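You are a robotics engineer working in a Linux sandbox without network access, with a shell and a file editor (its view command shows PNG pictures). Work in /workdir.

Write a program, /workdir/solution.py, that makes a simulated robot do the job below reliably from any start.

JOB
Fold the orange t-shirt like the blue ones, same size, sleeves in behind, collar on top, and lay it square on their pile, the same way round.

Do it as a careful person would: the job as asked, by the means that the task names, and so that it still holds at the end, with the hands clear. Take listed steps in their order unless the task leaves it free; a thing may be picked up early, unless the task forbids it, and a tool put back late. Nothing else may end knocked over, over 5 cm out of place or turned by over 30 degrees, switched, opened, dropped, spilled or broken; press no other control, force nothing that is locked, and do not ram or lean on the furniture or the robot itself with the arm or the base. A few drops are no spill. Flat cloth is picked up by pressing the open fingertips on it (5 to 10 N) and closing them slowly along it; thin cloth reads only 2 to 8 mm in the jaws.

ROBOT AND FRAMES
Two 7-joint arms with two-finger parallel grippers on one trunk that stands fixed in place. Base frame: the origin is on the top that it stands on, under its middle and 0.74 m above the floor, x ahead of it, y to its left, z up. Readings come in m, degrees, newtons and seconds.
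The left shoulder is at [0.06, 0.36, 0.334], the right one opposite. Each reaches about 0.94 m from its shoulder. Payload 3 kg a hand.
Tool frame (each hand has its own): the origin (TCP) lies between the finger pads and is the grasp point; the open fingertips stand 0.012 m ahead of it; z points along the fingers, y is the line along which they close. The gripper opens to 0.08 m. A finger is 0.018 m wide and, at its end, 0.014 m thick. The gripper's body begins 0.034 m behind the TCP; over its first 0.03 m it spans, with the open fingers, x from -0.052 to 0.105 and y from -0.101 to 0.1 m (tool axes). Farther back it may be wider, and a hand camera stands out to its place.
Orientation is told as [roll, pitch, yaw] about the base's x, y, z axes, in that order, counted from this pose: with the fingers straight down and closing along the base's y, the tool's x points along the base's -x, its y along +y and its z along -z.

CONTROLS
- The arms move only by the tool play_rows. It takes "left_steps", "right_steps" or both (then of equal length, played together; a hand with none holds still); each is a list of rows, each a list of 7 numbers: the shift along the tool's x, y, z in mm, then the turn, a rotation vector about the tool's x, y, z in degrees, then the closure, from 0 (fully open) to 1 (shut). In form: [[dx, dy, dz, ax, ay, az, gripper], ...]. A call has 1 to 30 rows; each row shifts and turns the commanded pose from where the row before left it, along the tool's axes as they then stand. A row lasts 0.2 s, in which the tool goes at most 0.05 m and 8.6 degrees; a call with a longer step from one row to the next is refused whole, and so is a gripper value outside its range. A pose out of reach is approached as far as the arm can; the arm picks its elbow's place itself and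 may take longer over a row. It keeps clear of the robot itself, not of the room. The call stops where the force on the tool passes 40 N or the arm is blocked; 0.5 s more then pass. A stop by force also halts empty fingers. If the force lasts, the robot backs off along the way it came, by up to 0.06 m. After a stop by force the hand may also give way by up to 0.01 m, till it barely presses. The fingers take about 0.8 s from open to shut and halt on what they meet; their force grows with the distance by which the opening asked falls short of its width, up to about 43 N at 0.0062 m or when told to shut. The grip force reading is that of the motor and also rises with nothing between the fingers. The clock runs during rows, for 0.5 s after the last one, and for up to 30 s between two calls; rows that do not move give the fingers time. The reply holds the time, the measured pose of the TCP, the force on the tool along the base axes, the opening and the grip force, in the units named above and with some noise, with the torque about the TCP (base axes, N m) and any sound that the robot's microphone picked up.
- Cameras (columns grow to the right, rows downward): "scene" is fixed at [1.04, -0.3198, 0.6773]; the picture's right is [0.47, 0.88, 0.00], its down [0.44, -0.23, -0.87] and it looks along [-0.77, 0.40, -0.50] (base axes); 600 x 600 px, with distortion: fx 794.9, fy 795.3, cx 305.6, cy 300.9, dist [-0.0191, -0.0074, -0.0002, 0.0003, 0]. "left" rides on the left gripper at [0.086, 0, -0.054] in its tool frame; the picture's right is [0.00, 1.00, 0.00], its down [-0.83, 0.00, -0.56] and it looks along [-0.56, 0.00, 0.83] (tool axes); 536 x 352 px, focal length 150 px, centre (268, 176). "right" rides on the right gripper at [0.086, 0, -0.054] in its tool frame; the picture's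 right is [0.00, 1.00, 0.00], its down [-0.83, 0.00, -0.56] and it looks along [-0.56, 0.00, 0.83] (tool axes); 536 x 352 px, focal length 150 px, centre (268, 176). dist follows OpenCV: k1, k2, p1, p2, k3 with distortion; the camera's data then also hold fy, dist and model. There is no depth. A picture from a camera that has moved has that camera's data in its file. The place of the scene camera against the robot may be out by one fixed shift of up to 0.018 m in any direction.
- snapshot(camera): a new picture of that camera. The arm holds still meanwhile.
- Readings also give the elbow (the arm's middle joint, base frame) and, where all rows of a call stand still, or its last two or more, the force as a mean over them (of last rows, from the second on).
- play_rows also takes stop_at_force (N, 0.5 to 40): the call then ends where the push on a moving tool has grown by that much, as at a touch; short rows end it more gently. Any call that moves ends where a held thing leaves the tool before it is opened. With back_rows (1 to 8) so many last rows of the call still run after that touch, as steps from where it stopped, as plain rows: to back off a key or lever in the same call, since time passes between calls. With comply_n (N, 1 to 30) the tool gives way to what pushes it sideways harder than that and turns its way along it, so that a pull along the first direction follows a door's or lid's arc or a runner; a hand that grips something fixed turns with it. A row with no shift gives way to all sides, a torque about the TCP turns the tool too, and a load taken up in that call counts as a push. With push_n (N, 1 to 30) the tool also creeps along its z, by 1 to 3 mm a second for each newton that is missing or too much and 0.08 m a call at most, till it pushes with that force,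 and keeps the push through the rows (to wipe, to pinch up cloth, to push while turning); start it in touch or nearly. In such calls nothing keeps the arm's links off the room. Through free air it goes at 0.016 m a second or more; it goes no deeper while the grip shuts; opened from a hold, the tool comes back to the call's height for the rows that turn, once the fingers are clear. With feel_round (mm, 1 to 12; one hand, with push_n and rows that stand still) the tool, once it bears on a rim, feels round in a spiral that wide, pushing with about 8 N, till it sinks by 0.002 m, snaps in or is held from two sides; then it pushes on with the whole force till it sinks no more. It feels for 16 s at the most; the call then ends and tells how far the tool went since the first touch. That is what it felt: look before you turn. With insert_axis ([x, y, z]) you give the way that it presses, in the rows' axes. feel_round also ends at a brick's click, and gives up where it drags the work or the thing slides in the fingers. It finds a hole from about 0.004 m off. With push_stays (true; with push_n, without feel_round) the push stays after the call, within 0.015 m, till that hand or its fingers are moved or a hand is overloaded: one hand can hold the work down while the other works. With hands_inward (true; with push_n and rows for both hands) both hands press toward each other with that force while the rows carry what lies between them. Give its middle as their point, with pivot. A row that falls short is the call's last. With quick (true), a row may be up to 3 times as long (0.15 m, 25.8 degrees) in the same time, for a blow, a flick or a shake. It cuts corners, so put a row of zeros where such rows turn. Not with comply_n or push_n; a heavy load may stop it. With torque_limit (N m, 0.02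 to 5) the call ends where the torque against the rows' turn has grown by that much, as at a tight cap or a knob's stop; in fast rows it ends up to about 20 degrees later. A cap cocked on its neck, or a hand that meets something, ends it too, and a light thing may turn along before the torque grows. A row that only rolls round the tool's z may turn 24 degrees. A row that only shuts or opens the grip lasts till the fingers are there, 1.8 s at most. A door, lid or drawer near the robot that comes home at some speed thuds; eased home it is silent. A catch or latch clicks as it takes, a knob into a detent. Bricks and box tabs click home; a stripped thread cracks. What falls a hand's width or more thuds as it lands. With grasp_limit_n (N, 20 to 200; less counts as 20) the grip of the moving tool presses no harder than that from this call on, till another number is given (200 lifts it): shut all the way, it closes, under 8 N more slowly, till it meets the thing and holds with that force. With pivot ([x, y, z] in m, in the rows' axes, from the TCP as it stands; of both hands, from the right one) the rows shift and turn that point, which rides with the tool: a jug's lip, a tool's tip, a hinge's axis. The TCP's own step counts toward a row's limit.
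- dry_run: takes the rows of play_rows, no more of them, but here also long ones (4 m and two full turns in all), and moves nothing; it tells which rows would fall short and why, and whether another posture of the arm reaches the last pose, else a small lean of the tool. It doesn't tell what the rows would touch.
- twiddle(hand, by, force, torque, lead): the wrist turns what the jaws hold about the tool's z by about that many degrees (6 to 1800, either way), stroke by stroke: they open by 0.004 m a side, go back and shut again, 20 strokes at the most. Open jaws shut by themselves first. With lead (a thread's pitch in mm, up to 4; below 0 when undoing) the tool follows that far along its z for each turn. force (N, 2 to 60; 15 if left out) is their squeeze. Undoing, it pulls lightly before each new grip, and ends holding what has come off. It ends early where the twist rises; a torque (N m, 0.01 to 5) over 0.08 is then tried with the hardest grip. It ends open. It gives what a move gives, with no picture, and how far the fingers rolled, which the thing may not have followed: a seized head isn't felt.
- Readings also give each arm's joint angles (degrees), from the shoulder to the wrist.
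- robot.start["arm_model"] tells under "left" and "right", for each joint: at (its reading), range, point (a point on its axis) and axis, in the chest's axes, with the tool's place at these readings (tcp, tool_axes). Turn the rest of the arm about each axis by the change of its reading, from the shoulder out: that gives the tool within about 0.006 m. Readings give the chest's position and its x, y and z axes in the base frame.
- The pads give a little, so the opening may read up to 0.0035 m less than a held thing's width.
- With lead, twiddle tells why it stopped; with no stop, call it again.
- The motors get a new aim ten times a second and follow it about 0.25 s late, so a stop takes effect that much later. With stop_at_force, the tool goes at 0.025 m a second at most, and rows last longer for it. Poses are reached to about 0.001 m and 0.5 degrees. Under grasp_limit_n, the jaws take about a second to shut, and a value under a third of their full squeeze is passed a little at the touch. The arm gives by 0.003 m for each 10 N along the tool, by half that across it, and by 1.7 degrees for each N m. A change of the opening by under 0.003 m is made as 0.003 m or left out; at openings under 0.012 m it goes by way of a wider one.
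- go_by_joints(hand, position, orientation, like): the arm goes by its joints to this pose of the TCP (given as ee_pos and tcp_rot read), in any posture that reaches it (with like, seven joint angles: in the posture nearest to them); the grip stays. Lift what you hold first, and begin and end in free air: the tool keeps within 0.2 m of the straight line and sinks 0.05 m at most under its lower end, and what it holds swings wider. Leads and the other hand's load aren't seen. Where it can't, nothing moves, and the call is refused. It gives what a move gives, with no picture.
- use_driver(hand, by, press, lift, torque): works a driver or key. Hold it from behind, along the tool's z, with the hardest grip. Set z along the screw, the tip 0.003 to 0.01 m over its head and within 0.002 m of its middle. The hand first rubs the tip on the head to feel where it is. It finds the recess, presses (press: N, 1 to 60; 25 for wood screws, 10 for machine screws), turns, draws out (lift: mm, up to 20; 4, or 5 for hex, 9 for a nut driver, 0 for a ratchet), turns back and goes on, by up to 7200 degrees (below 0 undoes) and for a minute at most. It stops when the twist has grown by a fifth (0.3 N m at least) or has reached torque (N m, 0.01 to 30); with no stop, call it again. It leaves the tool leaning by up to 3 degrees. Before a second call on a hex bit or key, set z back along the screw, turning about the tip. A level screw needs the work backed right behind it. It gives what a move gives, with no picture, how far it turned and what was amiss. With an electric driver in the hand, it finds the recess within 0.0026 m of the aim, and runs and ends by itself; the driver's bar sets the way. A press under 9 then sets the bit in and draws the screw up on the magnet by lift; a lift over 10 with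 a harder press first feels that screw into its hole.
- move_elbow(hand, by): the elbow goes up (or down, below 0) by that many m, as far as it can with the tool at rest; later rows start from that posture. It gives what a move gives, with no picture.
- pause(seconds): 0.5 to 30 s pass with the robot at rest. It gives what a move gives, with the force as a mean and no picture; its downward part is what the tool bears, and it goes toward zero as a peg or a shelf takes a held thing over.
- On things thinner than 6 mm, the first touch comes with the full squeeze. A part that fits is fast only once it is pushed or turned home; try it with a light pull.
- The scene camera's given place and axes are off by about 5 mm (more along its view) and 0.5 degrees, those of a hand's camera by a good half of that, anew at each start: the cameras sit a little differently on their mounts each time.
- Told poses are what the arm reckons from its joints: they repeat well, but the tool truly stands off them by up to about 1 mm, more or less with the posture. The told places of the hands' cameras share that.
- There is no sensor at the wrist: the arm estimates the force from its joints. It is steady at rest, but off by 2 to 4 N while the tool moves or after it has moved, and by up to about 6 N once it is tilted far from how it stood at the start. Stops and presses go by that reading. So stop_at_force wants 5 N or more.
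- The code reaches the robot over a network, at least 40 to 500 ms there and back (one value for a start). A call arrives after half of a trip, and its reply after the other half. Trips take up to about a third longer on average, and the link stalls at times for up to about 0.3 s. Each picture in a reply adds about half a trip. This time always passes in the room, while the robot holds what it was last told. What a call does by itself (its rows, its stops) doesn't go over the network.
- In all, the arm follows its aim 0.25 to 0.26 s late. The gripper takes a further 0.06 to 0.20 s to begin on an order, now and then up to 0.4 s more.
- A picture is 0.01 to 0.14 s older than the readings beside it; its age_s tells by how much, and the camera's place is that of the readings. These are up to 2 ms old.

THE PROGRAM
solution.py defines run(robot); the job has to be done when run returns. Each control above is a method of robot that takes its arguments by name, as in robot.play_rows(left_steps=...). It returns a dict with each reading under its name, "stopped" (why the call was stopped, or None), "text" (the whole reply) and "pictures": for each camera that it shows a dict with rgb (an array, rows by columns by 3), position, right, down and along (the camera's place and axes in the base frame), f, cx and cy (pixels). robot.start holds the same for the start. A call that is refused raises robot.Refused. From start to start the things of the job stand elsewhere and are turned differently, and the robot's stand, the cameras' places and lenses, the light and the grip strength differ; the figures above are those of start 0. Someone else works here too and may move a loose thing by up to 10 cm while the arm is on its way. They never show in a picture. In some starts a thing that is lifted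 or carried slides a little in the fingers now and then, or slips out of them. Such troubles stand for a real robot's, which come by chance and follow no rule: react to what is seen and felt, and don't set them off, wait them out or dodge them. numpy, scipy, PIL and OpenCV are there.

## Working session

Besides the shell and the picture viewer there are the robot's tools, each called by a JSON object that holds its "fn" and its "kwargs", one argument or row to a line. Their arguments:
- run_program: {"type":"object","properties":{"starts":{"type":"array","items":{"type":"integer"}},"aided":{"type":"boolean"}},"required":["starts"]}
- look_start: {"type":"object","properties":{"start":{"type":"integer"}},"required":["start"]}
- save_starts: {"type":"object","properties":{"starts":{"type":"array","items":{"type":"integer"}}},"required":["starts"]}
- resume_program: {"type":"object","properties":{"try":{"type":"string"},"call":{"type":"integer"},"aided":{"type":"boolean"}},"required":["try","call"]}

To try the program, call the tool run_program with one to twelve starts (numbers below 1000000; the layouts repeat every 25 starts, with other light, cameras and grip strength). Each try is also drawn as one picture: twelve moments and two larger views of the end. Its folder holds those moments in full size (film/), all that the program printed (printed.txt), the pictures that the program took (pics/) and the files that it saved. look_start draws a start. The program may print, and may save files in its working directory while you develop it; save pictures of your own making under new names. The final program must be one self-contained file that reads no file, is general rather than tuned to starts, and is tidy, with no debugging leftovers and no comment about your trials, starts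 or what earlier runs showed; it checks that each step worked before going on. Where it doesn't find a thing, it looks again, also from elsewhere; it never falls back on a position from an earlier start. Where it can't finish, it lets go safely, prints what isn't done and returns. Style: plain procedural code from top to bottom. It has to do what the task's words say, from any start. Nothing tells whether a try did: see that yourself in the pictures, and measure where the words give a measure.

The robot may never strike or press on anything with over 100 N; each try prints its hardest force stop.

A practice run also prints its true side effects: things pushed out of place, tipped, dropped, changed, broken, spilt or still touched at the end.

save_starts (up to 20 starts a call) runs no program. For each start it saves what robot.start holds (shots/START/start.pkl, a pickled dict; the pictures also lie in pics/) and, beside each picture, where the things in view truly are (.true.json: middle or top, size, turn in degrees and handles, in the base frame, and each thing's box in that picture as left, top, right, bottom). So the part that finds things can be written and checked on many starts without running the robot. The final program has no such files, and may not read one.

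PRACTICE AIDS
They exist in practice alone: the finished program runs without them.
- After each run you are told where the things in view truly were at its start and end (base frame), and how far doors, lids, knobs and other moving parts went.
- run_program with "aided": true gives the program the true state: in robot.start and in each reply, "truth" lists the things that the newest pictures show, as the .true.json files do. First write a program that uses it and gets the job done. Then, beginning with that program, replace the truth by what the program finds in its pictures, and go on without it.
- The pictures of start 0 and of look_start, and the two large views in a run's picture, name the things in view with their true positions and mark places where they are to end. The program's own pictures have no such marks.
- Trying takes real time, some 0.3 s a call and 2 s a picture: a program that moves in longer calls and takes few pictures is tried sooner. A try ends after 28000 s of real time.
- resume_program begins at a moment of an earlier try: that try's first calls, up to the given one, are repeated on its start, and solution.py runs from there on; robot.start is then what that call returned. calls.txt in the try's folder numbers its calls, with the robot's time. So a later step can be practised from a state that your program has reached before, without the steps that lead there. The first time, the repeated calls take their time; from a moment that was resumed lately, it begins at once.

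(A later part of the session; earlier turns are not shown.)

```bash
cd /workdir && cat src/p1_see.py src/p3_spread.py
```

```text
# ---------------------------------------------------------------- pictures as maps

def sample(image, xy):
    cells = (np.asarray(xy, float) - CORNER) / CELL
    return ndimage.map_coordinates(image, np.moveaxis(cells, -1, 0), output=float, order=1, mode="nearest")


def depth_in(mask):
    """Distance to the mask's border: positive inside it, negative outside."""
    inside, outside = (cv2.distanceTransform(m.astype(np.uint8), cv2.DIST_L2, 5) for m in (mask, ~mask))
    return CELL * np.where(mask, inside - 0.5, 0.5 - outside)


def outline(mask):
    contours = cv2.findContours(mask.astype(np.uint8), cv2.RETR_EXTERNAL, cv2.CHAIN_APPROX_NONE)[0]
    return CORNER + CELL * max(contours, key=cv2.contourArea)[:, 0, ::-1]


def area(mask):
    return mask.sum() * CELL ** 2


def largest(mask):
    labels, count = ndimage.label(ndimage.binary_opening(mask, iterations=1))
    if not count:
        return np.zeros_like(mask)
    return ndimage.binary_fill_holes(labels == 1 + np.argmax(np.bincount(labels.ravel())[1:]))


def redraw(picture, height):
    """A hand camera's picture as a map of a surface at this height, and where that map is good."""
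    rays = np.dstack([GRID, np.broadcast_to(height, GRID.shape[:2])]) - picture["position"]
    ahead = np.maximum(rays @ picture["along"], 1e-3)
    column = picture["cx"] + picture["f"] * (rays @ picture["right"]) / ahead
    row = picture["cy"] + picture["f"] * (rays @ picture["down"]) / ahead
    rgb = cv2.remap(np.float32(picture["rgb"]), np.float32(column), np.float32(row), cv2.INTER_LINEAR)
    aside, low = np.abs(column - picture["cx"]) / picture["f"], (row - picture["cy"]) / picture["f"]
    clear_of_fingers = (low < 0.26) | ((aside < 4.1 * picture["opening"]) & (low < 0.78))
    seen = clear_of_fingers & (row > 1) & (column > 1) & (column < picture["rgb"].shape[1] - 2)
    return cv2.GaussianBlur(rgb, (0, 0), 0.7), seen


def excess(rgb, first, second):
    return (rgb[..., first] - rgb[..., second]) / (rgb[..., first] + rgb[..., second] + 1)


def is_orange(rgb):
    return (excess(rgb, 0, 1) > 0.14) & (excess(rgb, 0, 2) > 0.3)


def is_blue(rgb):
    return (excess(rgb, 2, 0) > 0.16) & (excess(rgb, 2, 1) > 0.04)


def lines_in(rgb, fine, coarse):
    """How strongly seams or wrinkles between these two widths, in cells, show at each place."""
    shade = np.log(rgb.sum(-1) + 1)
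    return np.abs(cv2.GaussianBlur(shade, (0, 0), fine) - cv2.GaussianBlur(shade, (0, 0), coarse))


def beyond(frame, length, width, xy):
    """Distance from the outline of a rectangle round a frame: positive outside it, negative inside."""
    out = np.abs(local(frame, xy)) - [length / 2, width / 2]
    return np.linalg.norm(np.maximum(out, 0), axis=-1) + np.minimum(out.max(-1), 0)


def box(mask, near):
    """The rectangle that fits the mask's outline: its middle's frame, headed nearest to near, length and width."""
    rim = outline(mask)
    middle, sides, turn = cv2.minAreaRect(np.float32(rim * 1000))
    start = np.r_[np.array(middle) / 1000, turn, np.array(sides) / 1000 - 0.006]
    fit = optimize.least_squares(lambda x: beyond(x[:3], x[3], x[4], rim), start, loss="soft_l1", f_scale=0.002,
                                 x_scale=[1, 1, 500, 1, 1]).x
    quarters = round((near - fit[2]) / 90)
    length, width = np.roll(fit[3:], quarters) + CELL
    return fit[:3] + [0, 0, 90 * quarters], length, width


def bounds(mask, angle):
    """The smallest rectangle with this heading that holds the mask: its middle's frame, length and width."""
    frame = np.r_[0, 0, angle]
    rim = local(frame, outline(mask))
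    return np.r_[place(frame, (rim.min(0) + rim.max(0)) / 2), angle], *(np.ptp(rim, axis=0) + CELL)


# ---------------------------------------------------------------- finding things

def find_table(picture):
    """The frame on the table's front edge that is nearest to the robot, headed across the table."""
    rgb, seen = redraw(picture, 0.0)
    grey = rgb.sum(-1)
    grain = cv2.GaussianBlur(np.abs(grey - cv2.GaussianBlur(grey, (0, 0), 4)), (0, 0), 2) / (grey + 1)
    green = excess(rgb, 1, 0)
    ground = seen & ~ndimage.binary_dilation(is_orange(rgb) | is_blue(rgb), iterations=10)
    along, across = np.arange(-0.3, 0.6, 0.01), np.arange(0.004, 0.03, 0.004)

    def contrast(edge):
        frame = np.r_[edge[0] * unit(edge[1]), edge[1] + 180]
        inner, outer = (place(frame, np.stack(np.meshgrid(side * across, along), -1)) for side in (1, -1))
        good = (sample(ground, inner) > 0.9) & (sample(ground, outer) > 0.9)
        step = sample(green, inner) - sample(green, outer) + sample(grain, outer) - sample(grain, inner)
        return np.sum(np.clip(step, -0.08, 0.08) * good) / good.size

    rough = max(itertools.product(np.arange(0.25, 0.55, 0.02), range(-70, -19, 5)), key=contrast)
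    fine = max(itertools.product(rough[0] + np.arange(-0.02, 0.021, 0.003), rough[1] + np.arange(-4, 4.1)), key=contrast)
    if contrast(fine) < 0.015:
        return None
    return np.r_[fine[0] * unit(fine[1]), fine[1] + 180]


def find_pile(picture):
    """The pile's frame, headed toward its collar, with its length and width; None if not seen whole."""
    rgb, seen = redraw(picture, PILE_TOP - 0.004)
    mask = largest(is_blue(rgb) & seen)
    if area(mask) < 0.02 or (ndimage.binary_dilation(mask, iterations=2) & ~seen).any():
        return None
    frame, length, width = box(mask, 0)
    frame, length, width = bounds(mask, frame[2] + 90 * (width > length))
    rim = local(frame, outline(mask))
    lines = lines_in(rgb, 1, 3)
    inner = (depth_in(mask) > 0.016)
    ab = local(frame, GRID)
    signs = []
    for end in (1, -1):
        reach = [(end * rim[np.abs(np.abs(rim[:, 1]) - b) < 0.008, 0]).max() for b in (0, width / 4)]
        collar = inner & (end * ab[..., 0] > length / 2 - 0.075) & (np.abs(ab[..., 1]) < width / 3)
        signs.append((reach[1] - reach[0]) / 0.006 + np.log(lines[collar].mean()) / 0.4)
        log("pile end", reach[1] - reach[0], lines[collar].mean() * 100)  # DEBUG
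    if signs[1] > signs[0]:
        frame[2] += 180
    return {"frame": frame, "length": length + 0.008, "width": width + 0.003}


def off_pile(xy):
    """Distance from the pile's outline: positive outside it, negative on top of it."""
    pile = world["pile"]
    return beyond(pile["frame"], pile["length"], pile["width"], xy)


def pile_has_moved(picture, leeway):
    rgb, seen = redraw(picture, PILE_TOP)
    return area(largest(is_blue(rgb) & seen) & (off_pile(GRID) > leeway)) > 0.0015


def surface(xy):
    """Height of what a cloth lies on: the table, or the pile with the slope that cloth takes round it."""
    return PILE_TOP * np.clip(1 - off_pile(xy) / 0.03, 0, 1)


def find_shirt(picture, height):
    """The shirt's mask and the middle of its white print, if that shows; None if no shirt is seen."""
    rgb, seen = redraw(picture, height)
    orange = is_orange(rgb) & seen & (GRID[..., 0] > -0.04)
    mask = largest(ndimage.binary_closing(orange, iterations=2))
    if area(mask) < 0.008:
        return None
    pale = (rgb[..., 2] > 0.62 * rgb[..., 0]) & (rgb[..., 0] > 0.8 * np.median(rgb[mask & orange, 0]))
    white = pale & (depth_in(mask) > 0.008)
    return {"mask": mask, "print": GRID[white].mean(0) if area(white) > 0.0003 else None, "wrinkles": lines_in(rgb, 1.5, 5),
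            "whole": not (ndimage.binary_dilation(mask, iterations=2) & ~seen).any()}


def fit_flat(mask, turns=range(15, 375, 30), sides=(1, -1)):
    """The frame of the flat shirt that fits the mask best, and the share of its outline that agrees.

    Only the given sides of the shirt are taken to lie open.
    """
    depth = depth_in(mask)
    half = np.vstack([along_path([BODY[0], BODY[1], (0.2, HALF_WIDTH)]), along_path(BODY[3:])])
    edges = np.vstack([(half if side in sides else half[half[:, 1] < 0.06]) * [1, side] for side in (1, -1)])
    armholes = np.vstack([along_path(BODY[2:4]) * [1, side] for side in sides])

    def misfit(x):
        return np.r_[sample(depth, place(x[:3], edges * x[3:])),
                     np.minimum(sample(depth, place(x[:3], armholes * x[3:])), 0), 0.2 * (x[3:] - 1)]

    middle = GRID[mask].mean(0)
    limits = ([-2, -2, -720, 0.9, 0.9], [2, 2, 720, 1.03, 1.03])
    starts = [np.r_[place(np.r_[middle, turn], (-0.21, -0.04 * sum(sides))), turn, 0.97, 0.98] for turn in turns]
    fits = [optimize.least_squares(misfit, start, bounds=limits, loss="soft_l1", f_scale=0.004,
                                   x_scale=[1, 1, 300, 3, 3], max_nfev=25) for start in starts]
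    best = min(fits, key=lambda fit: fit.cost)
    log("flat fit", best.x, float(np.mean(np.abs(best.fun[:len(edges)]) < 0.012)), best.cost * 1000)  # DEBUG
    return np.r_[best.x[:2], best.x[2] % 360], np.mean(np.abs(best.fun[:len(edges)]) < 0.012)


def follow_collar(strip, mask):
    """The frame at the top of a strip, now that its collar end has been drawn to where the mask shows it."""
    frame = strip["frame"]
    rim = local(frame, outline(strip["mask"]))
    rim -= [rim[:, 0].max(), 0]
    start = np.r_[place(frame, (local(frame, outline(mask))[:, 0].max(), 0)), frame[2]]
    depth, top = depth_in(mask), rim[rim[:, 0] > -0.15]
    return optimize.least_squares(lambda x: sample(depth, place(x, top)), start, loss="soft_l1", f_scale=0.002,
                                  x_scale=[1, 1, 300]).x


def corners(mask):
    hull = cv2.convexHull(np.float32(outline(mask) * 1000))
    return cv2.approxPolyDP(hull, 8, True)[:, 0].astype(float) / 1000


def hem_score(shirt, first, second):
    """How much the edge between two corners looks like the hem: straight, with the body behind it."""
    width = np.linalg.norm(second - first)
    marks = [] if shirt["print"] is None else [np.linalg.norm(shirt["print"] - c) for c in (first, second)]
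    if not 0.22 < width < 0.35 or min(marks, default=1) < 0.21:
        return 0.0
    ab = np.stack(np.meshgrid(np.arange(-0.05, 0.18, 0.005), np.arange(-0.23, 0.23, 0.005)), -1)
    model = (ab[..., 0] > 0) & (np.abs(ab[..., 1]) < width / 2)
    best = 0.0
    for side, skew in itertools.product((90, -90), (-0.5, -0.25, 0, 0.25, 0.5)):
        frame = np.r_[(first + second) / 2, heading(second - first) + side]
        cloth = sample(shirt["mask"], place(frame, ab + ab[..., :1] * [0, skew])) > 0.5
        best = max(best, (cloth & model).sum() / (cloth | model).sum())
    return best


def pinch_spot(mask, corner, other, inset):
    """Where to close on a corner: a little toward the other one, on the cloth's edge or amid a narrow tip."""
    frame = np.r_[place(np.r_[corner, heading(other - corner)], (inset, 0)), heading(other - corner) + 90]
    low, high = np.nan_to_num(span(mask, frame, 0, -0.045, 0.046))
    shift = (low + high) / 2
    if high > 0.044 and low > -0.03:
        shift = low + inset / 5
    if low < -0.044 and high < 0.03:
        shift = high - inset / 5
    return place(frame, (shift, 0))


def span(mask, frame, b, low, high):
    """From where to where the cloth reaches along the line b of a frame, between a = low and a = high."""
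    a = np.arange(low, high, 0.001)
    cloth = a[sample(mask, place(frame, np.c_[a, np.full_like(a, b)])) > 0.5]
    return (cloth[0], cloth[-1]) if len(cloth) else (np.nan, np.nan)


def side_at(mask, frame, a, side):
    """How far the cloth reaches out to this side (1 right, -1 left) of a frame at the place a."""
    return span(mask, np.r_[place(frame, (a, 0)), frame[2] - 90 * side], 0, -0.05, 0.3)[1]


# ---------------------------------------------------------------- spreading the shirt

def free_lane(reach, across):
    """How far along the table a thing may lie that reaches so far toward the pile at these places across it."""
    along = np.arange(0.1, 0.33 + reach, 0.005)
    blocked = off_pile(on_table(*np.meshgrid(along, across))).min(0) <= 0
    return along[np.argmax(blocked)] - reach if blocked.any() else 0.33


def choose_corners(shirt, flat, last):
    """The best corners for the right and the left hand to lift the shirt by, and the kind of hold; last is the one before."""
    rim, across = outline(shirt["mask"]), world["table"][2]
    choices = []
    if flat is not None:
        ab = local(flat, rim)
        hem = {side: rim[np.argmax(side * ab[:, 1] - ab[:, 0])] for side in (1, -1)}
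        facing = flat[2] if shirt["print"] is not None else flat[2] + 180
        if abs(wrap(facing - across)) < 45:
            side = 1 if abs(wrap(flat[2] - across)) < 90 else -1
            choices.append((3, hem[side], rim[np.argmax(side * ab[:, 1] + 0.6 * ab[:, 0])], "side"))
        choices.append((2, hem[1], hem[-1], "hem"))
    if last == "diagonal":
        ab = local(world["table"], rim)
        choices.append((3, rim[np.argmin(ab.sum(1))], rim[np.argmax(ab @ [1, -0.6])], "side"))
    for first, second in itertools.combinations(corners(shirt["mask"]), 2):
        just_held = last == "tips" and local(world["table"], [first, second])[:, 0].min() < 0.1
        score = hem_score(shirt, first, second) - 0.3 * just_held
        if score > (0.5 if last else 0.66) and area(shirt["mask"]) > (0.04 if last else 0.05):
            choices.append((1 + score, first, second, "hem"))
        choices.append((np.linalg.norm(second - first), first, second, "tips"))
    choices.sort(key=lambda choice: -choice[0])
    log("choices", *[np.r_[c[0], c[1], c[2]] for c in choices[:3]])  # DEBUG
    for _, first, second, hold in choices:
        right, left = (first, second) if (second - first) @ unit(95) > 0 else (second, first)
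        if np.linalg.norm(left - right) > 0.2 and 8 < heading(left - right) < 165:
            return right, left, hold
    return None, None, None


def corner_poses(hand, mask, corner, toward, inset, along):
    """Touch poses on a corner, a little toward another place; along is the heading from the right hand to the left."""
    spots = [pinch_spot(mask, corner, toward, inset + more) for more in (0, 0.01, 0.02)]
    spots = [spot + np.clip(0.01 - local(world["table"], spot)[0], 0, 0.03) * unit(world["table"][2]) for spot in spots]
    return touch_poses(hand, spots, along - 180 * (hand == "left"), 0.055, (0, 10, -10, 20, -20, 30, -30), (0, 20, -20, 40, -40))


def draw_to(frame, goal):
    """Slide the flat shirt with both hands till its frame lies at goal."""
    def arrived(pose):
        return changed(pose, place(goal, local(frame, pose[:2])), turn=goal[2] - frame[2])

    options, b = {}, 0.04 if local(frame, goal[:2])[1] > 0.02 else -0.035
    for hand, places, yaw in (("left", (0.26, 0.28, 0.24), frame[2] - 180), ("right", (0.065, 0.05), frame[2])):
        poses = touch_poses(hand, [place(frame, (a, b)) for a in places], yaw, 0.04, (0, 10, -10, 20, -20), (0,))
        options[hand] = [pose for pose in poses if min(room(hand, p) for p in np.linspace(pose, arrived(pose), 7)) >= 0]
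    low = come_over(options)
    log("draw", low)  # DEBUG
    if low:
        slide(low, [{hand: arrived(pose) for hand, pose in low.items()}], 0.008)


def innermost(mask):
    return GRID[np.unravel_index(np.argmax(depth_in(mask)), mask.shape)]


def push_into_the_open(shirt):
    """Slide the heap with one hand toward the place where both get at it best."""
    spot = innermost(shirt["mask"] & (off_pile(GRID) > 0.02))
    shift = on_table(free_lane(0.17, (0.1, 0.2, 0.3)), 0.16) - GRID[shirt["mask"]].mean(0)
    shift *= min(1, 0.12 / np.linalg.norm(shift))
    log("PUSH", spot, shift)  # DEBUG
    low = come_over({"right": touch_poses("right", [spot], 90, 0.06, (0, 10, -10))})
    if low:
        slide(low, [{"right": changed(low["right"], spot + shift)}], 0.016)


def cramped(low, width):
    """Whether the hands have to lean far and to take corners that lie width apart well inside them."""
    leaning = max(np.linalg.norm(pose[4:6]) for pose in low.values()) > 15
    return leaning and np.linalg.norm((low["left"] - low["right"])[:2]) < width - 0.048


def stretch(middle, along, gap, z):
    """Draw the hands apart till the cloth between them is just taut; give their distance."""
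    def pull():
        return (np.array(world["reply"]["right_wrist_force"]) - world["reply"]["left_wrist_force"])[:2] @ unit(along)

    slack = np.clip(pull(), -2, 2)
    while gap < 0.5 and holding(HANDS):
        gap += 0.016
        if not move([both(middle, along, gap, z)]):
            break
        log("pull", gap, pull() - slack)  # DEBUG
        if pull() - slack > 6:
            return gap - 0.008
    return gap


def lay_out(hold):
    """Lift what the hands hold, pull it taut and trail it across the table to the front edge.

    Held by two tips, the shirt only needs to show its lower end, which is laid beside the pile.
    Give the kind of hold that it turned out to be.
    """
    across = world["table"][2]
    grasp, gap, _ = grasp_frame()
    middle, gap, high = on_table(0.27, 0.2), max(0.2, gap - 0.005), 0.5
    rise(0.13)
    swing = np.linspace(np.r_[grasp[:2], wrap(grasp[2], 185), 0.13], np.r_[middle, across, high], 7)
    move([both(point[:2], point[2] - 90, gap, point[3]) for point in swing[1:]])
    gap = stretch(middle, across - 90, gap, high)
    scene("hang")  # DEBUG
    if not holding(HANDS) or twisted("left", 100):
        put_down()
        return "lost"
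    hold = "diagonal" if hold == "tips" and gap > 0.4 else hold
    if hold == "tips":
        lane = max(free_lane(0.21, (0.1, 0.15, 0.2, 0.25)), gap / 2 + 0.02)
        way = [(0.31, 0.47), (0.28, 0.4), (0.15, 0.27), (0.05, 0.19), (0.075, 0.13), (0.07, 0.07)]
    else:
        lane = max(free_lane(0.26, np.arange(0.1, 0.41, 0.05)), 0.295, gap / 2 + 0.13)
        way = [(0.48, 0.455), (0.445, 0.4), (0.255, 0.215), (0.036, 0.021)]
    frame = np.r_[on_table(lane, 0), across]
    log("lane", float(lane), hold, gap)  # DEBUG
    start = np.linspace(np.r_[middle, high], np.r_[place(frame, (way[0][0], 0)), way[0][1]], 9)
    move([both(point[:2], across - 90, gap, point[2]) for point in start[1:]])
    scene("start")  # DEBUG
    carry(frame, gap, way)
    put_down(0.05)
    return hold


def put_down(opening=0.04):
    """Let go of the shirt; if it still hangs high, one hand first trails it down beside the pile."""
    high = [hand for hand in HANDS if carrying(hand) and world[hand][2] > 0.11]
    if high:
        hand, other = HANDS[::-1] if "right" in high else HANDS
        move([{other: changed(world[other], grip=0)}])
        step_aside(other)
        lane = free_lane(0.15, (0.1, 0.2, 0.3))
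        way = [(world[hand][:2], max(0.3, world[hand][2])), (on_table(0.3, 0.2), 0.55)]
        way += [(on_table(lane, across), z) for across, z in ((0.33, 0.47), (0.3, 0.4), (0.17, 0.27), (0.08, 0.18), (0.1, 0.07))]
        move([{hand: reaching(hand, xy, z, world[hand][3])} for xy, z in way])
    let_go(opening)


def pass_to(taker):
    """Let the shirt hang from the other hand, trail its lowest part on the table and take it there; tell whether that worked."""
    holder = OTHER[taker]
    if carrying(taker):
        move([{taker: raised(taker, world[taker], 0.08)}])
        let_go(hands=[taker])
    rise()
    step_aside(taker)
    ends = {"left": on_table(min(0.29, free_lane(0.08, (0.15, 0.2, 0.25, 0.3))), 0.25), "right": on_table(0.1, 0.15)}
    along = heading(ends["left"] - ends["right"])
    yaw, way = along - 180 * (holder == "left"), unit(heading(ends[taker] - ends[holder]))
    for high, low in ((0.56, 0.26), (0.4, 0.14)):
        stops = [(on_table(0.22, 0.2), 0.3), (ends[taker], high), (ends[taker], high), (ends[holder] - 0.05 * way, low)]
        move([{holder: reaching(holder, xy, z, yaw)} for xy, z in stops[:2]])
        world["robot"].pause(seconds=1.5)
        scene("hung")  # DEBUG
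        move([{holder: reaching(holder, xy, z, yaw)} for xy, z in stops[2:]], step=0.03)
        world["tag"] = "tip"  # DEBUG
        shirt = find_shirt(look(taker, ends[taker] + 0.05 * way, 0.33), surface(GRID) + 0.004)
        scene("trailed")  # DEBUG
        if not holding([holder]):
            return False
        tip = max(outline(shirt["mask"]), key=lambda xy: xy @ way) if shirt else world[holder][:2]
        log("tip", taker, tip, float((tip - world[holder][:2]) @ way))  # DEBUG
        if (tip - world[holder][:2]) @ way > 0.15:
            low = come_over({taker: corner_poses(taker, shirt["mask"], tip, world[holder][:2], 0.018, along)})
            log("taker", low)  # DEBUG
            return low is not None and pinch(low)
        step_aside(taker)
    return False


def shake_out(shirt, by_middle):
    """Pass the shirt from hand to hand by its lowest point, so that its folds fall open, and lay it down by two far corners."""
    mask = shirt["mask"]
    for hand, takers in (("right", HANDS * 2), ("left", ("right",) + HANDS)):
        poses = touch_poses(hand, [innermost(mask)], 90 if hand == "right" else -90, 0.045) if by_middle else [
            pose for tip in corners(mask) for pose in corner_poses(hand, mask, tip, innermost(mask), 0.025, 90)[:3]]
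        low = come_over({hand: poses})
        log("shake", low)  # DEBUG
        if low and pinch(low, 5.0, 0.012):
            if all(pass_to(taker) for taker in takers):
                return lay_out("tips")
            put_down()
            break
    return "lost"


def roughness(shirt, frame):
    """How far the shirt's body is from lying flat, by its wrinkles, hem width and length: up to 1 is good."""
    mask, ab = shirt["mask"], local(frame, GRID)
    body = (np.abs(ab - [0.145, 0]) < [0.105, 0.13]).all(-1) & (depth_in(mask) > 0.016) & (off_pile(GRID) > 0.05)
    hem, length = sum(side_at(mask, frame, 0.04, side) for side in (1, -1)), np.ptp(span(mask, frame, 0, -0.1, 0.5))
    log("rough", float(shirt["wrinkles"][body].mean()), float(hem), float(length))  # DEBUG
    return max(shirt["wrinkles"][body].mean() / 0.0212, 1 + max(0.29 - hem, 0.39 - length) / 0.05)


def spread(tangled):
    """Lay the shirt flat on its front with the hem at the table's edge; give what is seen, with its frame."""
    last, lays, rough_lays, shakes, misses, checked = None, 0, 0, 0, 0, False
    while world["reply"]["clock"] < TIME_LIMIT:
        world["tag"] = "spread"  # DEBUG
        shirt = look_at_shirt(on_table(0.29, 0.23))
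        if shirt is None:
            return None
        frame, agreed = fit_flat(shirt["mask"])
        log("shirt", area(shirt["mask"]), shirt["print"], frame, float(agreed))  # DEBUG
        upright = agreed > 0.74 and area(shirt["mask"]) > 0.102 and abs(wrap(frame[2] - world["table"][2])) < 20
        if upright and shirt["print"] is None and not tangled:
            near, near_agreed = fit_flat(shirt["mask"], [frame[2]], (-1,))
            log("near half", near, float(near_agreed))  # DEBUG
            if near_agreed > 0.88 and roughness(shirt, near) < 1 + 0.12 * min(rough_lays, 3):
                return dict(shirt, frame=near)
            rough_lays += 1

        right, left, hold = choose_corners(shirt, frame if agreed > 0.8 else None, last)
        if tangled or lays > 5 or misses > 2 or hold is None or (last and hold == "tips"):
            last, lays, shakes, misses, tangled = shake_out(shirt, shakes % 2 == 0), 0, shakes + 1, 0, False
            continue
        inset = 0.021 + 0.01 * max(0, misses - 1)
        low = come_over({hand: corner_poses(hand, shirt["mask"], corner, other, inset, heading(left - right))
                         for hand, corner, other in (("left", left, right), ("right", right, left))})
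        log("spots", right, left, hold, low)  # DEBUG
        world["tag"] = "raw_hover"  # DEBUG
        if low is None and area(shirt["mask"]) > 0.09 and abs(wrap(frame[2] - world["table"][2])) < 20:
            draw_to(frame, np.r_[place(frame, (0.01, -0.07)), frame[2]])
            misses += 1
        elif low is None or (not last and not misses and cramped(low, np.linalg.norm(left - right))):
            push_into_the_open(shirt)
            misses += 1
        elif not (checked or still_there(shirt, low)):
            checked = True
        elif pinch(low):
            last, lays, misses, checked = lay_out(hold), lays + 1, 0, False
        else:
            misses += 1
    return None
```

```bash
cd /workdir && H=0.22 FLOW=1 python3 dev/close.py 068 "_first|_near|_strip|_out|_packet|_turned|_end" 260 8 93 97 125 96 121; cat dev/close.py
```

```text
import sys,os,re,pickle
sys.path.insert(0,'/workdir/dev')
from viz import *
# close.py run tagregex size cols [starts] : close-ups centred on the orange (maps) or crops (scene)
run,rx,size,mc=sys.argv[1],sys.argv[2],int(sys.argv[3]),int(sys.argv[4])
dirs=[f'/workdir/runs/{run}_start{s}' for s in sys.argv[5:]] or sorted(glob.glob(f'/workdir/runs/{run}_start*'),key=lambda d:int(d.split('start')[-1]))
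H=float(os.environ.get('H',0.17)); ims=[]
for d in dirs:
    fs=[f for f in sorted(glob.glob(d+'/v*.pkl')) if re.search(rx,os.path.basename(f))]
    if os.environ.get('SEL'): fs=eval('fs[%s]'%os.environ['SEL'])
    row=[]
    for f in fs:
        D=pickle.load(open(f,'rb')); p=D['pic']
        if 'scene' in f or 'raw' in f:
            c=[int(x) for x in os.environ.get('CROP','0,600,0,600').split(',')]
            im=p['rgb'][...,::-1]
            if 'scene' in f: im=im[c[2]:c[3],c[0]:c[1]]
            im=cv2.resize(im,(size,int(size*im.shape[0]/im.shape[1])),interpolation=cv2.INTER_AREA)
        else:
            end='end' in f; z=0.055 if end else 0.01
            if end: O,T=D['pile']['frame'][:2],D['pile']['frame'][2]
            else:
                T=135; big=frame(p,np.array([0.35,0.05]),T,-0.35,0.35,0.35,0.005,z,0).astype(float)
                m=(big[...,2]>1.35*big[...,1])&(big[...,2]>1.9*big[...,0]); r,c=np.nonzero(m)
                O=np.array([0.35,0.05])+(0.35-(r.min()+r.max())/2*0.005)*unit(135)+((c.min()+c.max())/2*0.005-0.35)*unit(45)
            res=2*H/size; im=np.ascontiguousarray(frame(p,O,T,-H,H,H,res,z,0))
            if end:
                w,l=0.189/2/res,0.229/2/res; cv2.rectangle(im,(int(size/2-w),int(size/2-l)),(int(size/2+w),int(size/2+l)),(255,255,255),1)
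        im=np.ascontiguousarray(im); cv2.putText(im,d.split('_')[-1][5:]+' '+os.path.basename(f)[1:-4],(4,14),0,0.45,(255,255,255),1); row.append(im)
    if not os.environ.get('FLOW') and row:
        while len(row)%mc: row.append(np.zeros_like(row[0]))
    ims+=row
cv2.imwrite('/workdir/my/a.png',tile(ims,mc))
```

View /workdir/my/a.png

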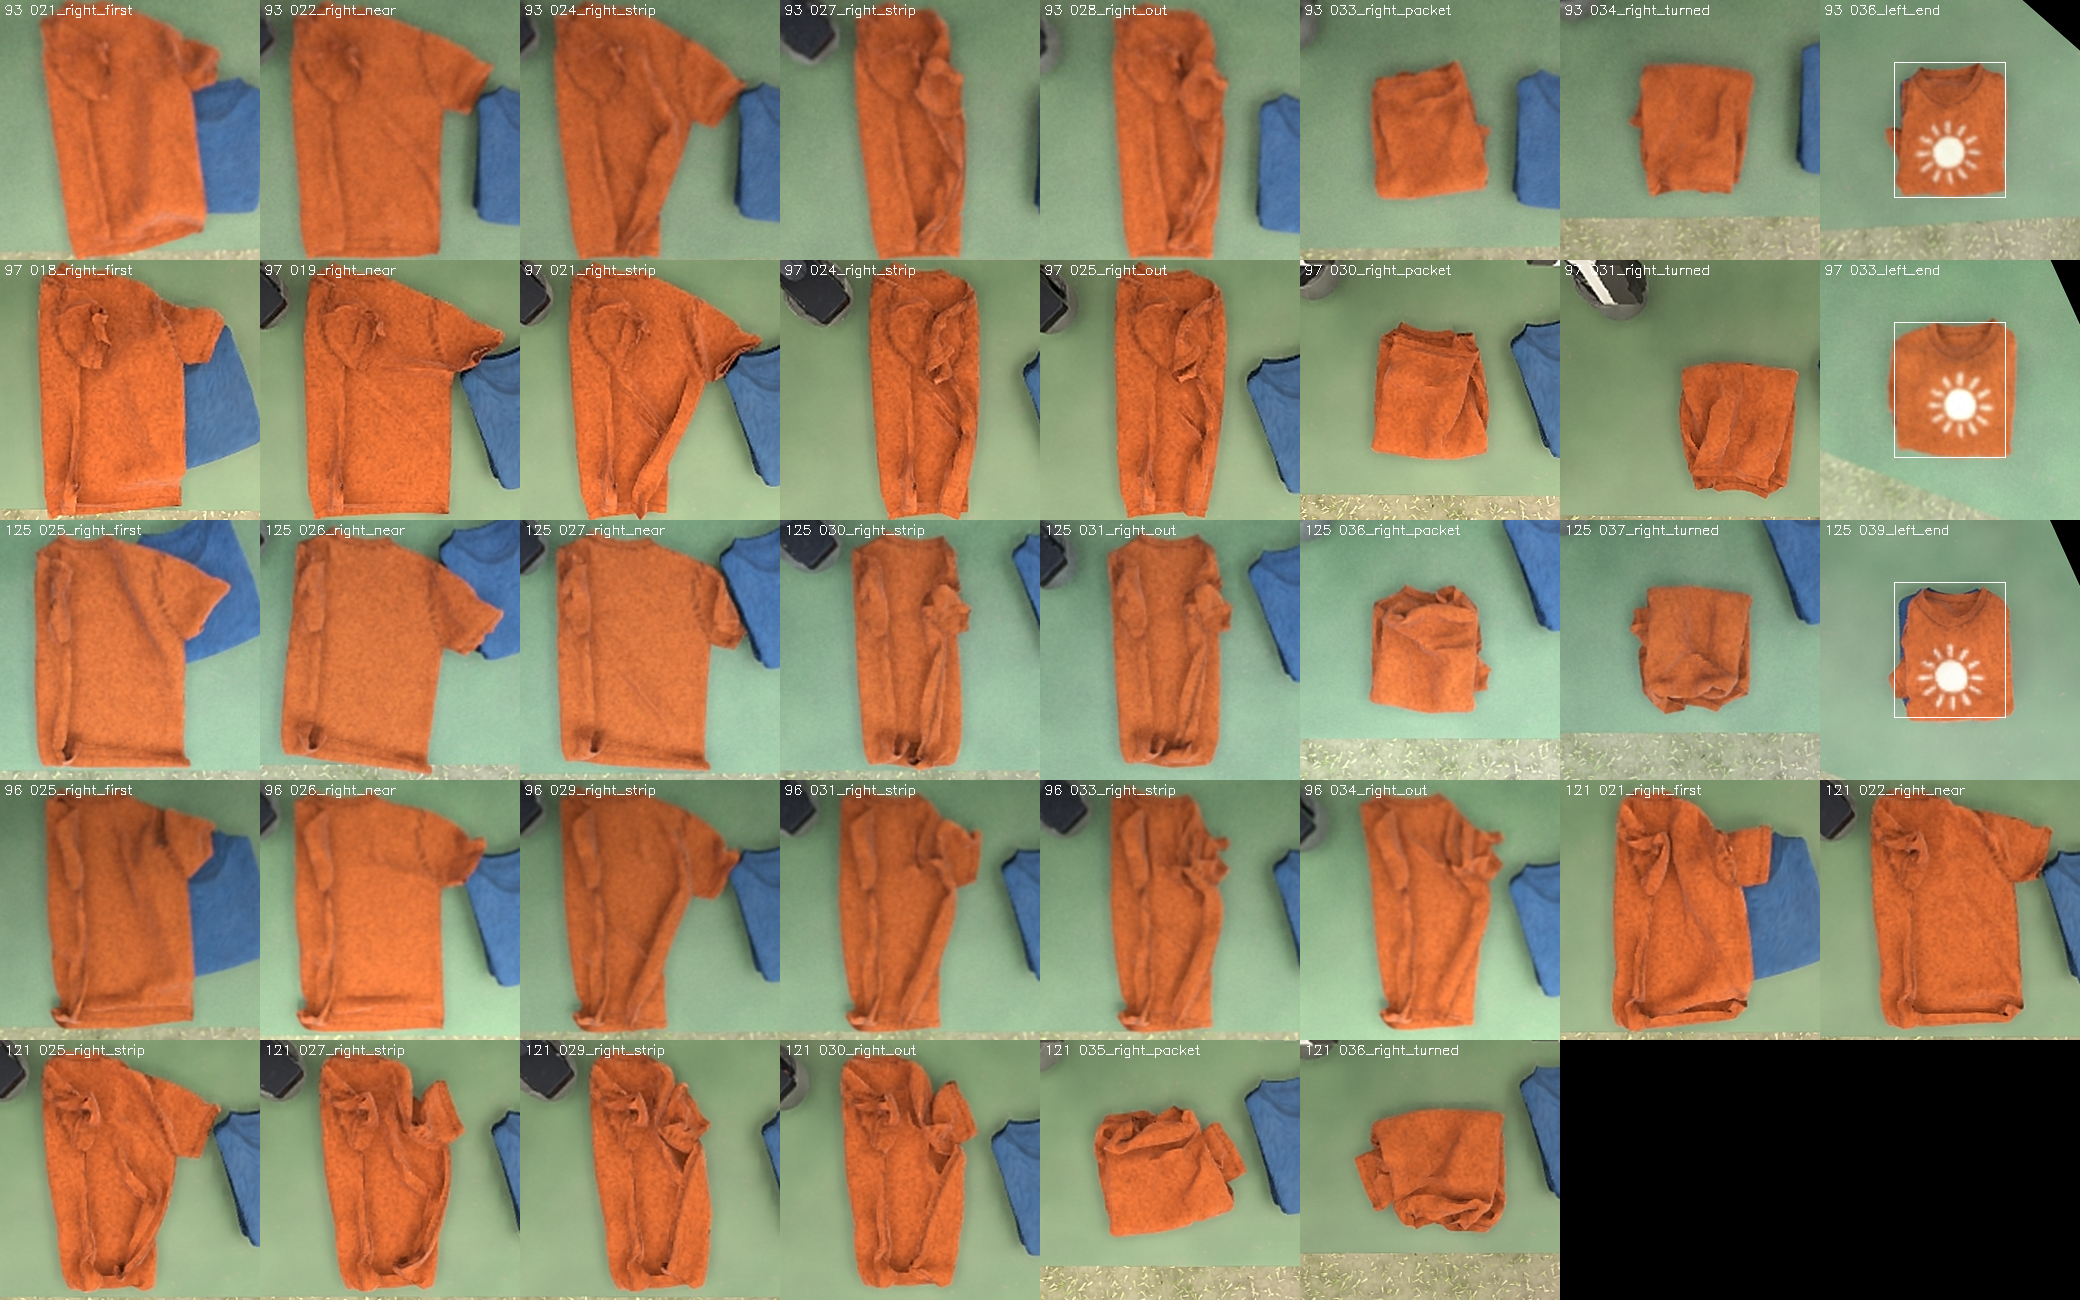

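```bash
cd /workdir && for s in 93 97 96 121 125; do echo "=== $s"; awk '/STEP fold_near_side/{p=1} /STEP fold_in_half/{p=0} p' runs/068_start$s/log.txt | grep -v "^move t\|^dry\|^photo\|^flat fit" | cut -c1-260; grep "^pile \[" runs/068_start$s/log.txt | head -1; done
```

```text
=== 93
STEP fold_near_side 137.7
reach -1 0.228 0.0
sleeve -1 0.228 [0.321, -0.208]
reach -1 0.154 0.0
ELBOW [-0.029, 0.3959, 0.6458] [41.6, -29.7, 23.1, 168.8, 17.6, 40.1, 0.2]
side -1 {'l': 0.086, 'r': 0.072} {'l': [0.117, 0.003, 0.014, -39.991, 0.0, 0.0, 0.5], 'r': [0.386, -0.126, 0.014, 140.009, 0.0, 0.0, 0.5]}
more left 0.006 [0.321, -0.004] 0.0
more right 0.023 [0.032, -0.05] 0.0
more left 0.004 [0.321, -0.004] 0.0
more right 0.003 [0.032, -0.027] 0.0
held True
reach -1 0.097 0.0
reach -1 0.085 0.0
draw {'l': [0.275, 0.096, 0.014, -39.991, 0.0, 0.0, 0.5], 'r': [0.425, -0.029, 0.014, 140.009, 0.0, 0.0, 0.5]}
near edge [0.073, 0.078, 0.085, 0.09] [0.381, -0.149, 135.536] 0.968 lane 0.165 off [[-0.011, -0.007], [-0.011, -0.005]]
STEP fold_far_side 210.8
reach 1 0.254 0.088
sleeve 1 0.253 [0.316, 0.233]
reach 1 0.164 0.077
side 1 {'r': 0.075} {'r': [0.466, -0.023, 0.014, 135.536, 0.0, 0.0, 0.5]}
more right -0.003 [0.027, 0.042] 0.007
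held True
reach 1 0.215 0.082
sleeve 1 0.215 [0.281, 0.195]
reach 1 0.117 0.062
side 1 {'l': 0.096} {'l': [0.288, 0.174, 0.016, -89.464, 0.187, -19.999, 0.5]}
more left 0.045 [0.292, 0.068] -0.016
more left -0.009 [0.292, 0.023] -0.013
held True
reach 1 0.101 0.082
reach 1 0.099 0.062
edges [[0.058, 0.067, 0.078, 0.084, 0.082], [0.091, 0.099, 0.101, 0.096, 0.077]]
box [0.238, 0.003, 140.475] 0.422 0.167 out 0.014 in -0.019 [0.443, 0.186]
STEP move_out 271.1
out [-0.017, -0.05] 140.475
draw {'l': [0.229, 0.063, 0.014, -39.525, 0.0, 0.0, 0.5], 'r': [0.379, -0.061, 0.014, 140.475, 0.0, 0.0, 0.5]}
box [0.27, 0.058, 137.503] 0.419 0.172 out 0.016 in -0.019 [0.438, 0.194]
out [-0.003, 0.0] 137.503
pile [0.471, 0.181, 131.685] 0.223 0.184
=== 97
STEP fold_near_side 138.5
reach -1 0.232 0.0
sleeve -1 0.232 [0.317, -0.212]
reach -1 0.156 0.0
ELBOW [-0.013, 0.4041, 0.6489] [48.5, -28.4, 17.7, 168.5, 13.1, 39.5, 2.6]
side -1 {'l': 0.087, 'r': 0.073} {'l': [0.103, -0.006, 0.014, -43.548, 0.0, 0.0, 0.5], 'r': [0.36, -0.156, 0.014, 136.452, 0.0, 0.0, 0.5]}
more left -0.007 [0.317, -0.001] 0.0
more right 0.001 [0.027, -0.041] 0.0
held True
reach -1 0.09 0.0
reach -1 0.088 0.0
draw {'l': [0.266, 0.083, 0.014, -43.548, 0.0, 0.0, 0.5], 'r': [0.407, -0.051, 0.014, 136.452, 0.0, 0.0, 0.5]}
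near edge [0.081, 0.082, 0.083, 0.084] [0.375, -0.142, 135.996] 0.937 lane 0.165 off [[-0.006, -0.001], [-0.006, -0.006]]
STEP fold_far_side 211.3
reach 1 0.25 0.083
sleeve 1 0.25 [0.302, 0.23]
reach 1 0.165 0.081
side 1 {'r': 0.072} {'r': [0.46, -0.017, 0.014, 135.996, 0.0, 0.0, 0.5]}
more right -0.019 [0.026, 0.036] 0.015
held True
reach 1 0.231 0.078
sleeve 1 0.231 [0.29, 0.211]
reach 1 0.116 0.067
side 1 {'r': 0.101} {'r': [0.299, 0.204, 0.014, 155.996, 0.0, 0.0, 0.5]}
more right 0.02 [0.296, 0.047] -0.013
more right 0.004 [0.296, 0.027] -0.012
held True
reach 1 0.108 0.077
reach 1 0.101 0.067
edges [[0.064, 0.069, 0.075, 0.079, 0.076], [0.084, 0.098, 0.106, 0.106, 0.104]]
box [0.238, 0.01, 136.431] 0.417 0.178 out 0.013 in -0.022 [0.439, 0.189]
STEP move_out 271.4
out [-0.016, -0.034] 136.431
draw {'l': [0.233, 0.07, 0.014, -43.569, 0.0, 0.0, 0.5], 'r': [0.374, -0.064, 0.014, 136.431, 0.0, 0.0, 0.5]}
box [0.252, 0.042, 134.571] 0.414 0.18 out 0.011 in -0.022 [0.434, 0.192]
out [-0.003, -0.008] 134.571
pile [0.45, 0.19, 155.216] 0.225 0.185
=== 96
STEP fold_near_side 244.6
reach -1 0.18 0.0
sleeve -1 0.18 [0.288, -0.16]
reach -1 0.143 0.0
side -1 {'l': 0.086, 'r': 0.072} {'l': [0.148, 0.027, 0.014, -44.931, 0.0, 0.0, 0.5], 'r': [0.352, -0.129, 0.014, 135.069, 0.0, 0.0, 0.5]}
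more left -0.0 [0.288, -0.053] 0.0
more right 0.027 [0.033, -0.059] 0.0
more left -0.002 [0.288, -0.053] 0.0
more right -0.018 [0.033, -0.031] 0.0
held True
reach -1 0.088 0.0
reach -1 0.079 0.0
draw {'l': [0.255, 0.096, 0.014, -44.931, 0.0, 0.0, 0.5], 'r': [0.393, -0.042, 0.014, 135.069, 0.0, 0.0, 0.5]}
near edge [0.082, 0.082, 0.086, 0.083] [0.389, -0.141, 137.001] 1.0 lane 0.165 off [[-0.015, 0.01], [-0.015, -0.001]]
STEP fold_far_side 335.3
reach 1 0.235 0.086
sleeve 1 0.235 [0.307, 0.215]
reach 1 0.161 0.077
side 1 {'r': 0.076} {'r': [0.471, -0.016, 0.014, 137.001, 0.0, 0.0, 0.5]}
more right 0.019 [0.025, 0.044] -0.012
more right 0.004 [0.025, 0.025] -0.009
held True
reach 1 0.198 0.079
sleeve 1 0.198 [0.28, 0.178]
reach 1 0.097 0.065
side 1 {'l': 0.1} {'l': [0.263, 0.159, 0.016, -87.999, 0.698, -19.988, 0.5]}
more left 0.045 [0.297, 0.093] -0.043
held True
reach 1 0.166 0.077
sleeve 1 0.166 [0.285, 0.146]
reach 1 0.1 0.067
side 1 {'l': 0.102} {'l': [0.268, 0.151, 0.016, -87.999, 0.698, -19.988, 0.5]}
more left 0.045 [0.288, 0.091] -0.044
held True
reach 1 0.124 0.078
reach 1 0.099 0.067
edges [[0.058, 0.073, 0.078, 0.075, 0.072], [0.084, 0.093, 0.111, 0.113, 0.078]]
box [0.256, 0.003, 136.601] 0.399 0.178 out 0.02 in -0.028 [0.417, 0.204]
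STEP move_out 449.5
out [-0.034, -0.046] 136.601
draw {'l': [0.25, 0.063, 0.014, -43.399, 0.0, 0.0, 0.5], 'r': [0.392, -0.071, 0.014, 136.601, 0.0, 0.0, 0.5]}
box [0.27, 0.056, 139.834] 0.392 0.193 out 0.035 in -0.037 [0.406, 0.237]
RESULT it is not folded in half 477.0
pile [0.451, 0.21, 151.501] 0.225 0.185
=== 121
STEP fold_near_side 158.8
reach -1 0.197 0.0
sleeve -1 0.197 [0.289, -0.177]
reach -1 0.142 0.0
side -1 {'l': 0.086, 'r': 0.072} {'l': [0.151, 0.038, 0.014, -49.103, 0.0, 0.0, 0.5], 'r': [0.361, -0.126, 0.014, 130.897, 0.0, 0.0, 0.5]}
more left 0.018 [0.289, -0.035] 0.0
more right 0.004 [0.027, -0.059] 0.0
more left 0.004 [0.289, -0.017] 0.0
more right 0.004 [0.027, -0.059] 0.0
held True
reach -1 0.088 0.0
reach -1 0.079 0.0
draw {'l': [0.277, 0.109, 0.014, -49.103, 0.0, 0.0, 0.5], 'r': [0.404, -0.038, 0.014, 130.897, 0.0, 0.0, 0.5]}
UNWIND left 232.3 [-12.5, 20.8, 3.3, 90.6, -1.4, 68.6, -99.1] None
near edge [0.078, 0.076, 0.082, 0.081] [0.386, -0.138, 138.179] 0.913 lane 0.165 off [[-0.004, 0.01], [-0.005, -0.008]]
STEP fold_far_side 234.6
reach 1 0.231 0.082
sleeve 1 0.231 [0.311, 0.211]
reach 1 0.164 0.077
side 1 {'r': 0.076} {'r': [0.469, -0.01, 0.014, 138.179, 0.0, 0.0, 0.5]}
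more right 0.012 [0.024, 0.04] 0.002
more right 0.0 [0.024, 0.029] 0.004
held True
reach 1 0.205 0.078
sleeve 1 0.205 [0.28, 0.185]
reach 1 0.126 0.065
side 1 {'l': 0.1} {'l': [0.266, 0.157, 0.016, -111.821, -7.434, -18.567, 0.5]}
more left 0.045 [0.286, 0.1] -0.028
held True
reach 1 0.16 0.078
sleeve 1 0.161 [0.282, 0.141]
reach 1 0.127 0.065
side 1 {'l': 0.101} {'l': [0.249, 0.133, 0.015, -61.821, 4.722, -8.815, 0.5]}
more left 0.042 [0.283, 0.071] -0.027
held True
reach 1 0.12 0.078
reach 1 0.116 0.064
edges [[0.063, 0.067, 0.078, 0.079, 0.078], [0.105, 0.116, 0.111, 0.113, 0.063]]
box [0.251, 0.006, 141.45] 0.398 0.182 out 0.016 in -0.038 [0.418, 0.204]
STEP move_out 329.2
out [-0.021, -0.024] 141.45
draw {'l': [0.241, 0.065, 0.014, -38.55, 0.0, 0.0, 0.5], 'r': [0.393, -0.056, 0.014, 141.45, 0.0, 0.0, 0.5]}
box [0.268, 0.044, 138.773] 0.388 0.195 out 0.02 in -0.046 [0.404, 0.221]
out [-0.007, 0.005] 138.773
pile [0.447, 0.21, 151.502] 0.224 0.184
=== 125
STEP fold_near_side 163.6
reach -1 0.189 0.0
sleeve -1 0.189 [0.28, -0.169]
reach -1 0.143 0.0
side -1 {'l': 0.089, 'r': 0.075} {'l': [0.146, 0.008, 0.014, -44.535, 0.0, 0.0, 0.5], 'r': [0.356, -0.14, 0.014, 135.465, 0.0, 0.0, 0.5]}
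more left 0.003 [0.28, -0.049] 0.0
more right 0.013 [0.026, -0.063] 0.0
more left 0.003 [0.28, -0.049] 0.0
more right -0.0 [0.026, -0.049] 0.0
held True
reach -1 0.091 0.0
reach -1 0.091 0.0
draw {'l': [0.253, 0.09, 0.014, -44.535, 0.0, 0.0, 0.5], 'r': [0.392, -0.047, 0.014, 135.465, 0.0, 0.0, 0.5]}
near edge [0.09, 0.096, 0.098, 0.099] [0.383, -0.156, 127.638] 1.0 lane 0.165 off [[-0.015, -0.005], [-0.018, 0.037]]
draw {'l': [0.196, 0.028, 0.014, -52.362, 0.0, 0.0, 0.5], 'r': [0.315, -0.126, 0.014, 127.638, 0.0, 0.0, 0.5]}
near edge [0.082, 0.089, 0.097, 0.102] [0.371, -0.156, 131.568] 1.0 lane 0.165 off [[-0.007, -0.013], [-0.007, 0.007]]
STEP fold_far_side 260.9
reach 1 0.203 0.1
sleeve 1 0.203 [0.256, 0.183]
reach 1 0.163 0.085
side 1 {'l': 0.084, 'r': 0.073} {'l': [0.316, 0.16, 0.014, -118.432, 0.0, 0.0, 0.5], 'r': [0.467, -0.037, 0.014, 131.568, 0.0, 0.0, 0.5]}
more left 0.045 [0.273, 0.039] -0.041
more right 0.006 [0.025, 0.037] 0.001
held True
reach 1 0.101 0.09
reach 1 0.1 0.07
edges [[0.065, 0.077, 0.086, 0.095, 0.092], [0.099, 0.095, 0.086, 0.089, 0.071]]
box [0.249, -0.013, 137.273] 0.384 0.173 out 0.02 in -0.013 [0.406, 0.197]
STEP move_out 295.9
out [-0.034, -0.035] 137.273
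draw {'l': [0.243, 0.047, 0.014, -42.727, 0.0, 0.0, 0.5], 'r': [0.386, -0.085, 0.014, 137.273, 0.0, 0.0, 0.5]}
box [0.256, 0.034, 136.704] 0.383 0.178 out 0.021 in -0.015 [0.398, 0.206]
out [-0.006, 0.001] 136.704
pile [0.37, 0.266, 155.792] 0.23 0.19
```

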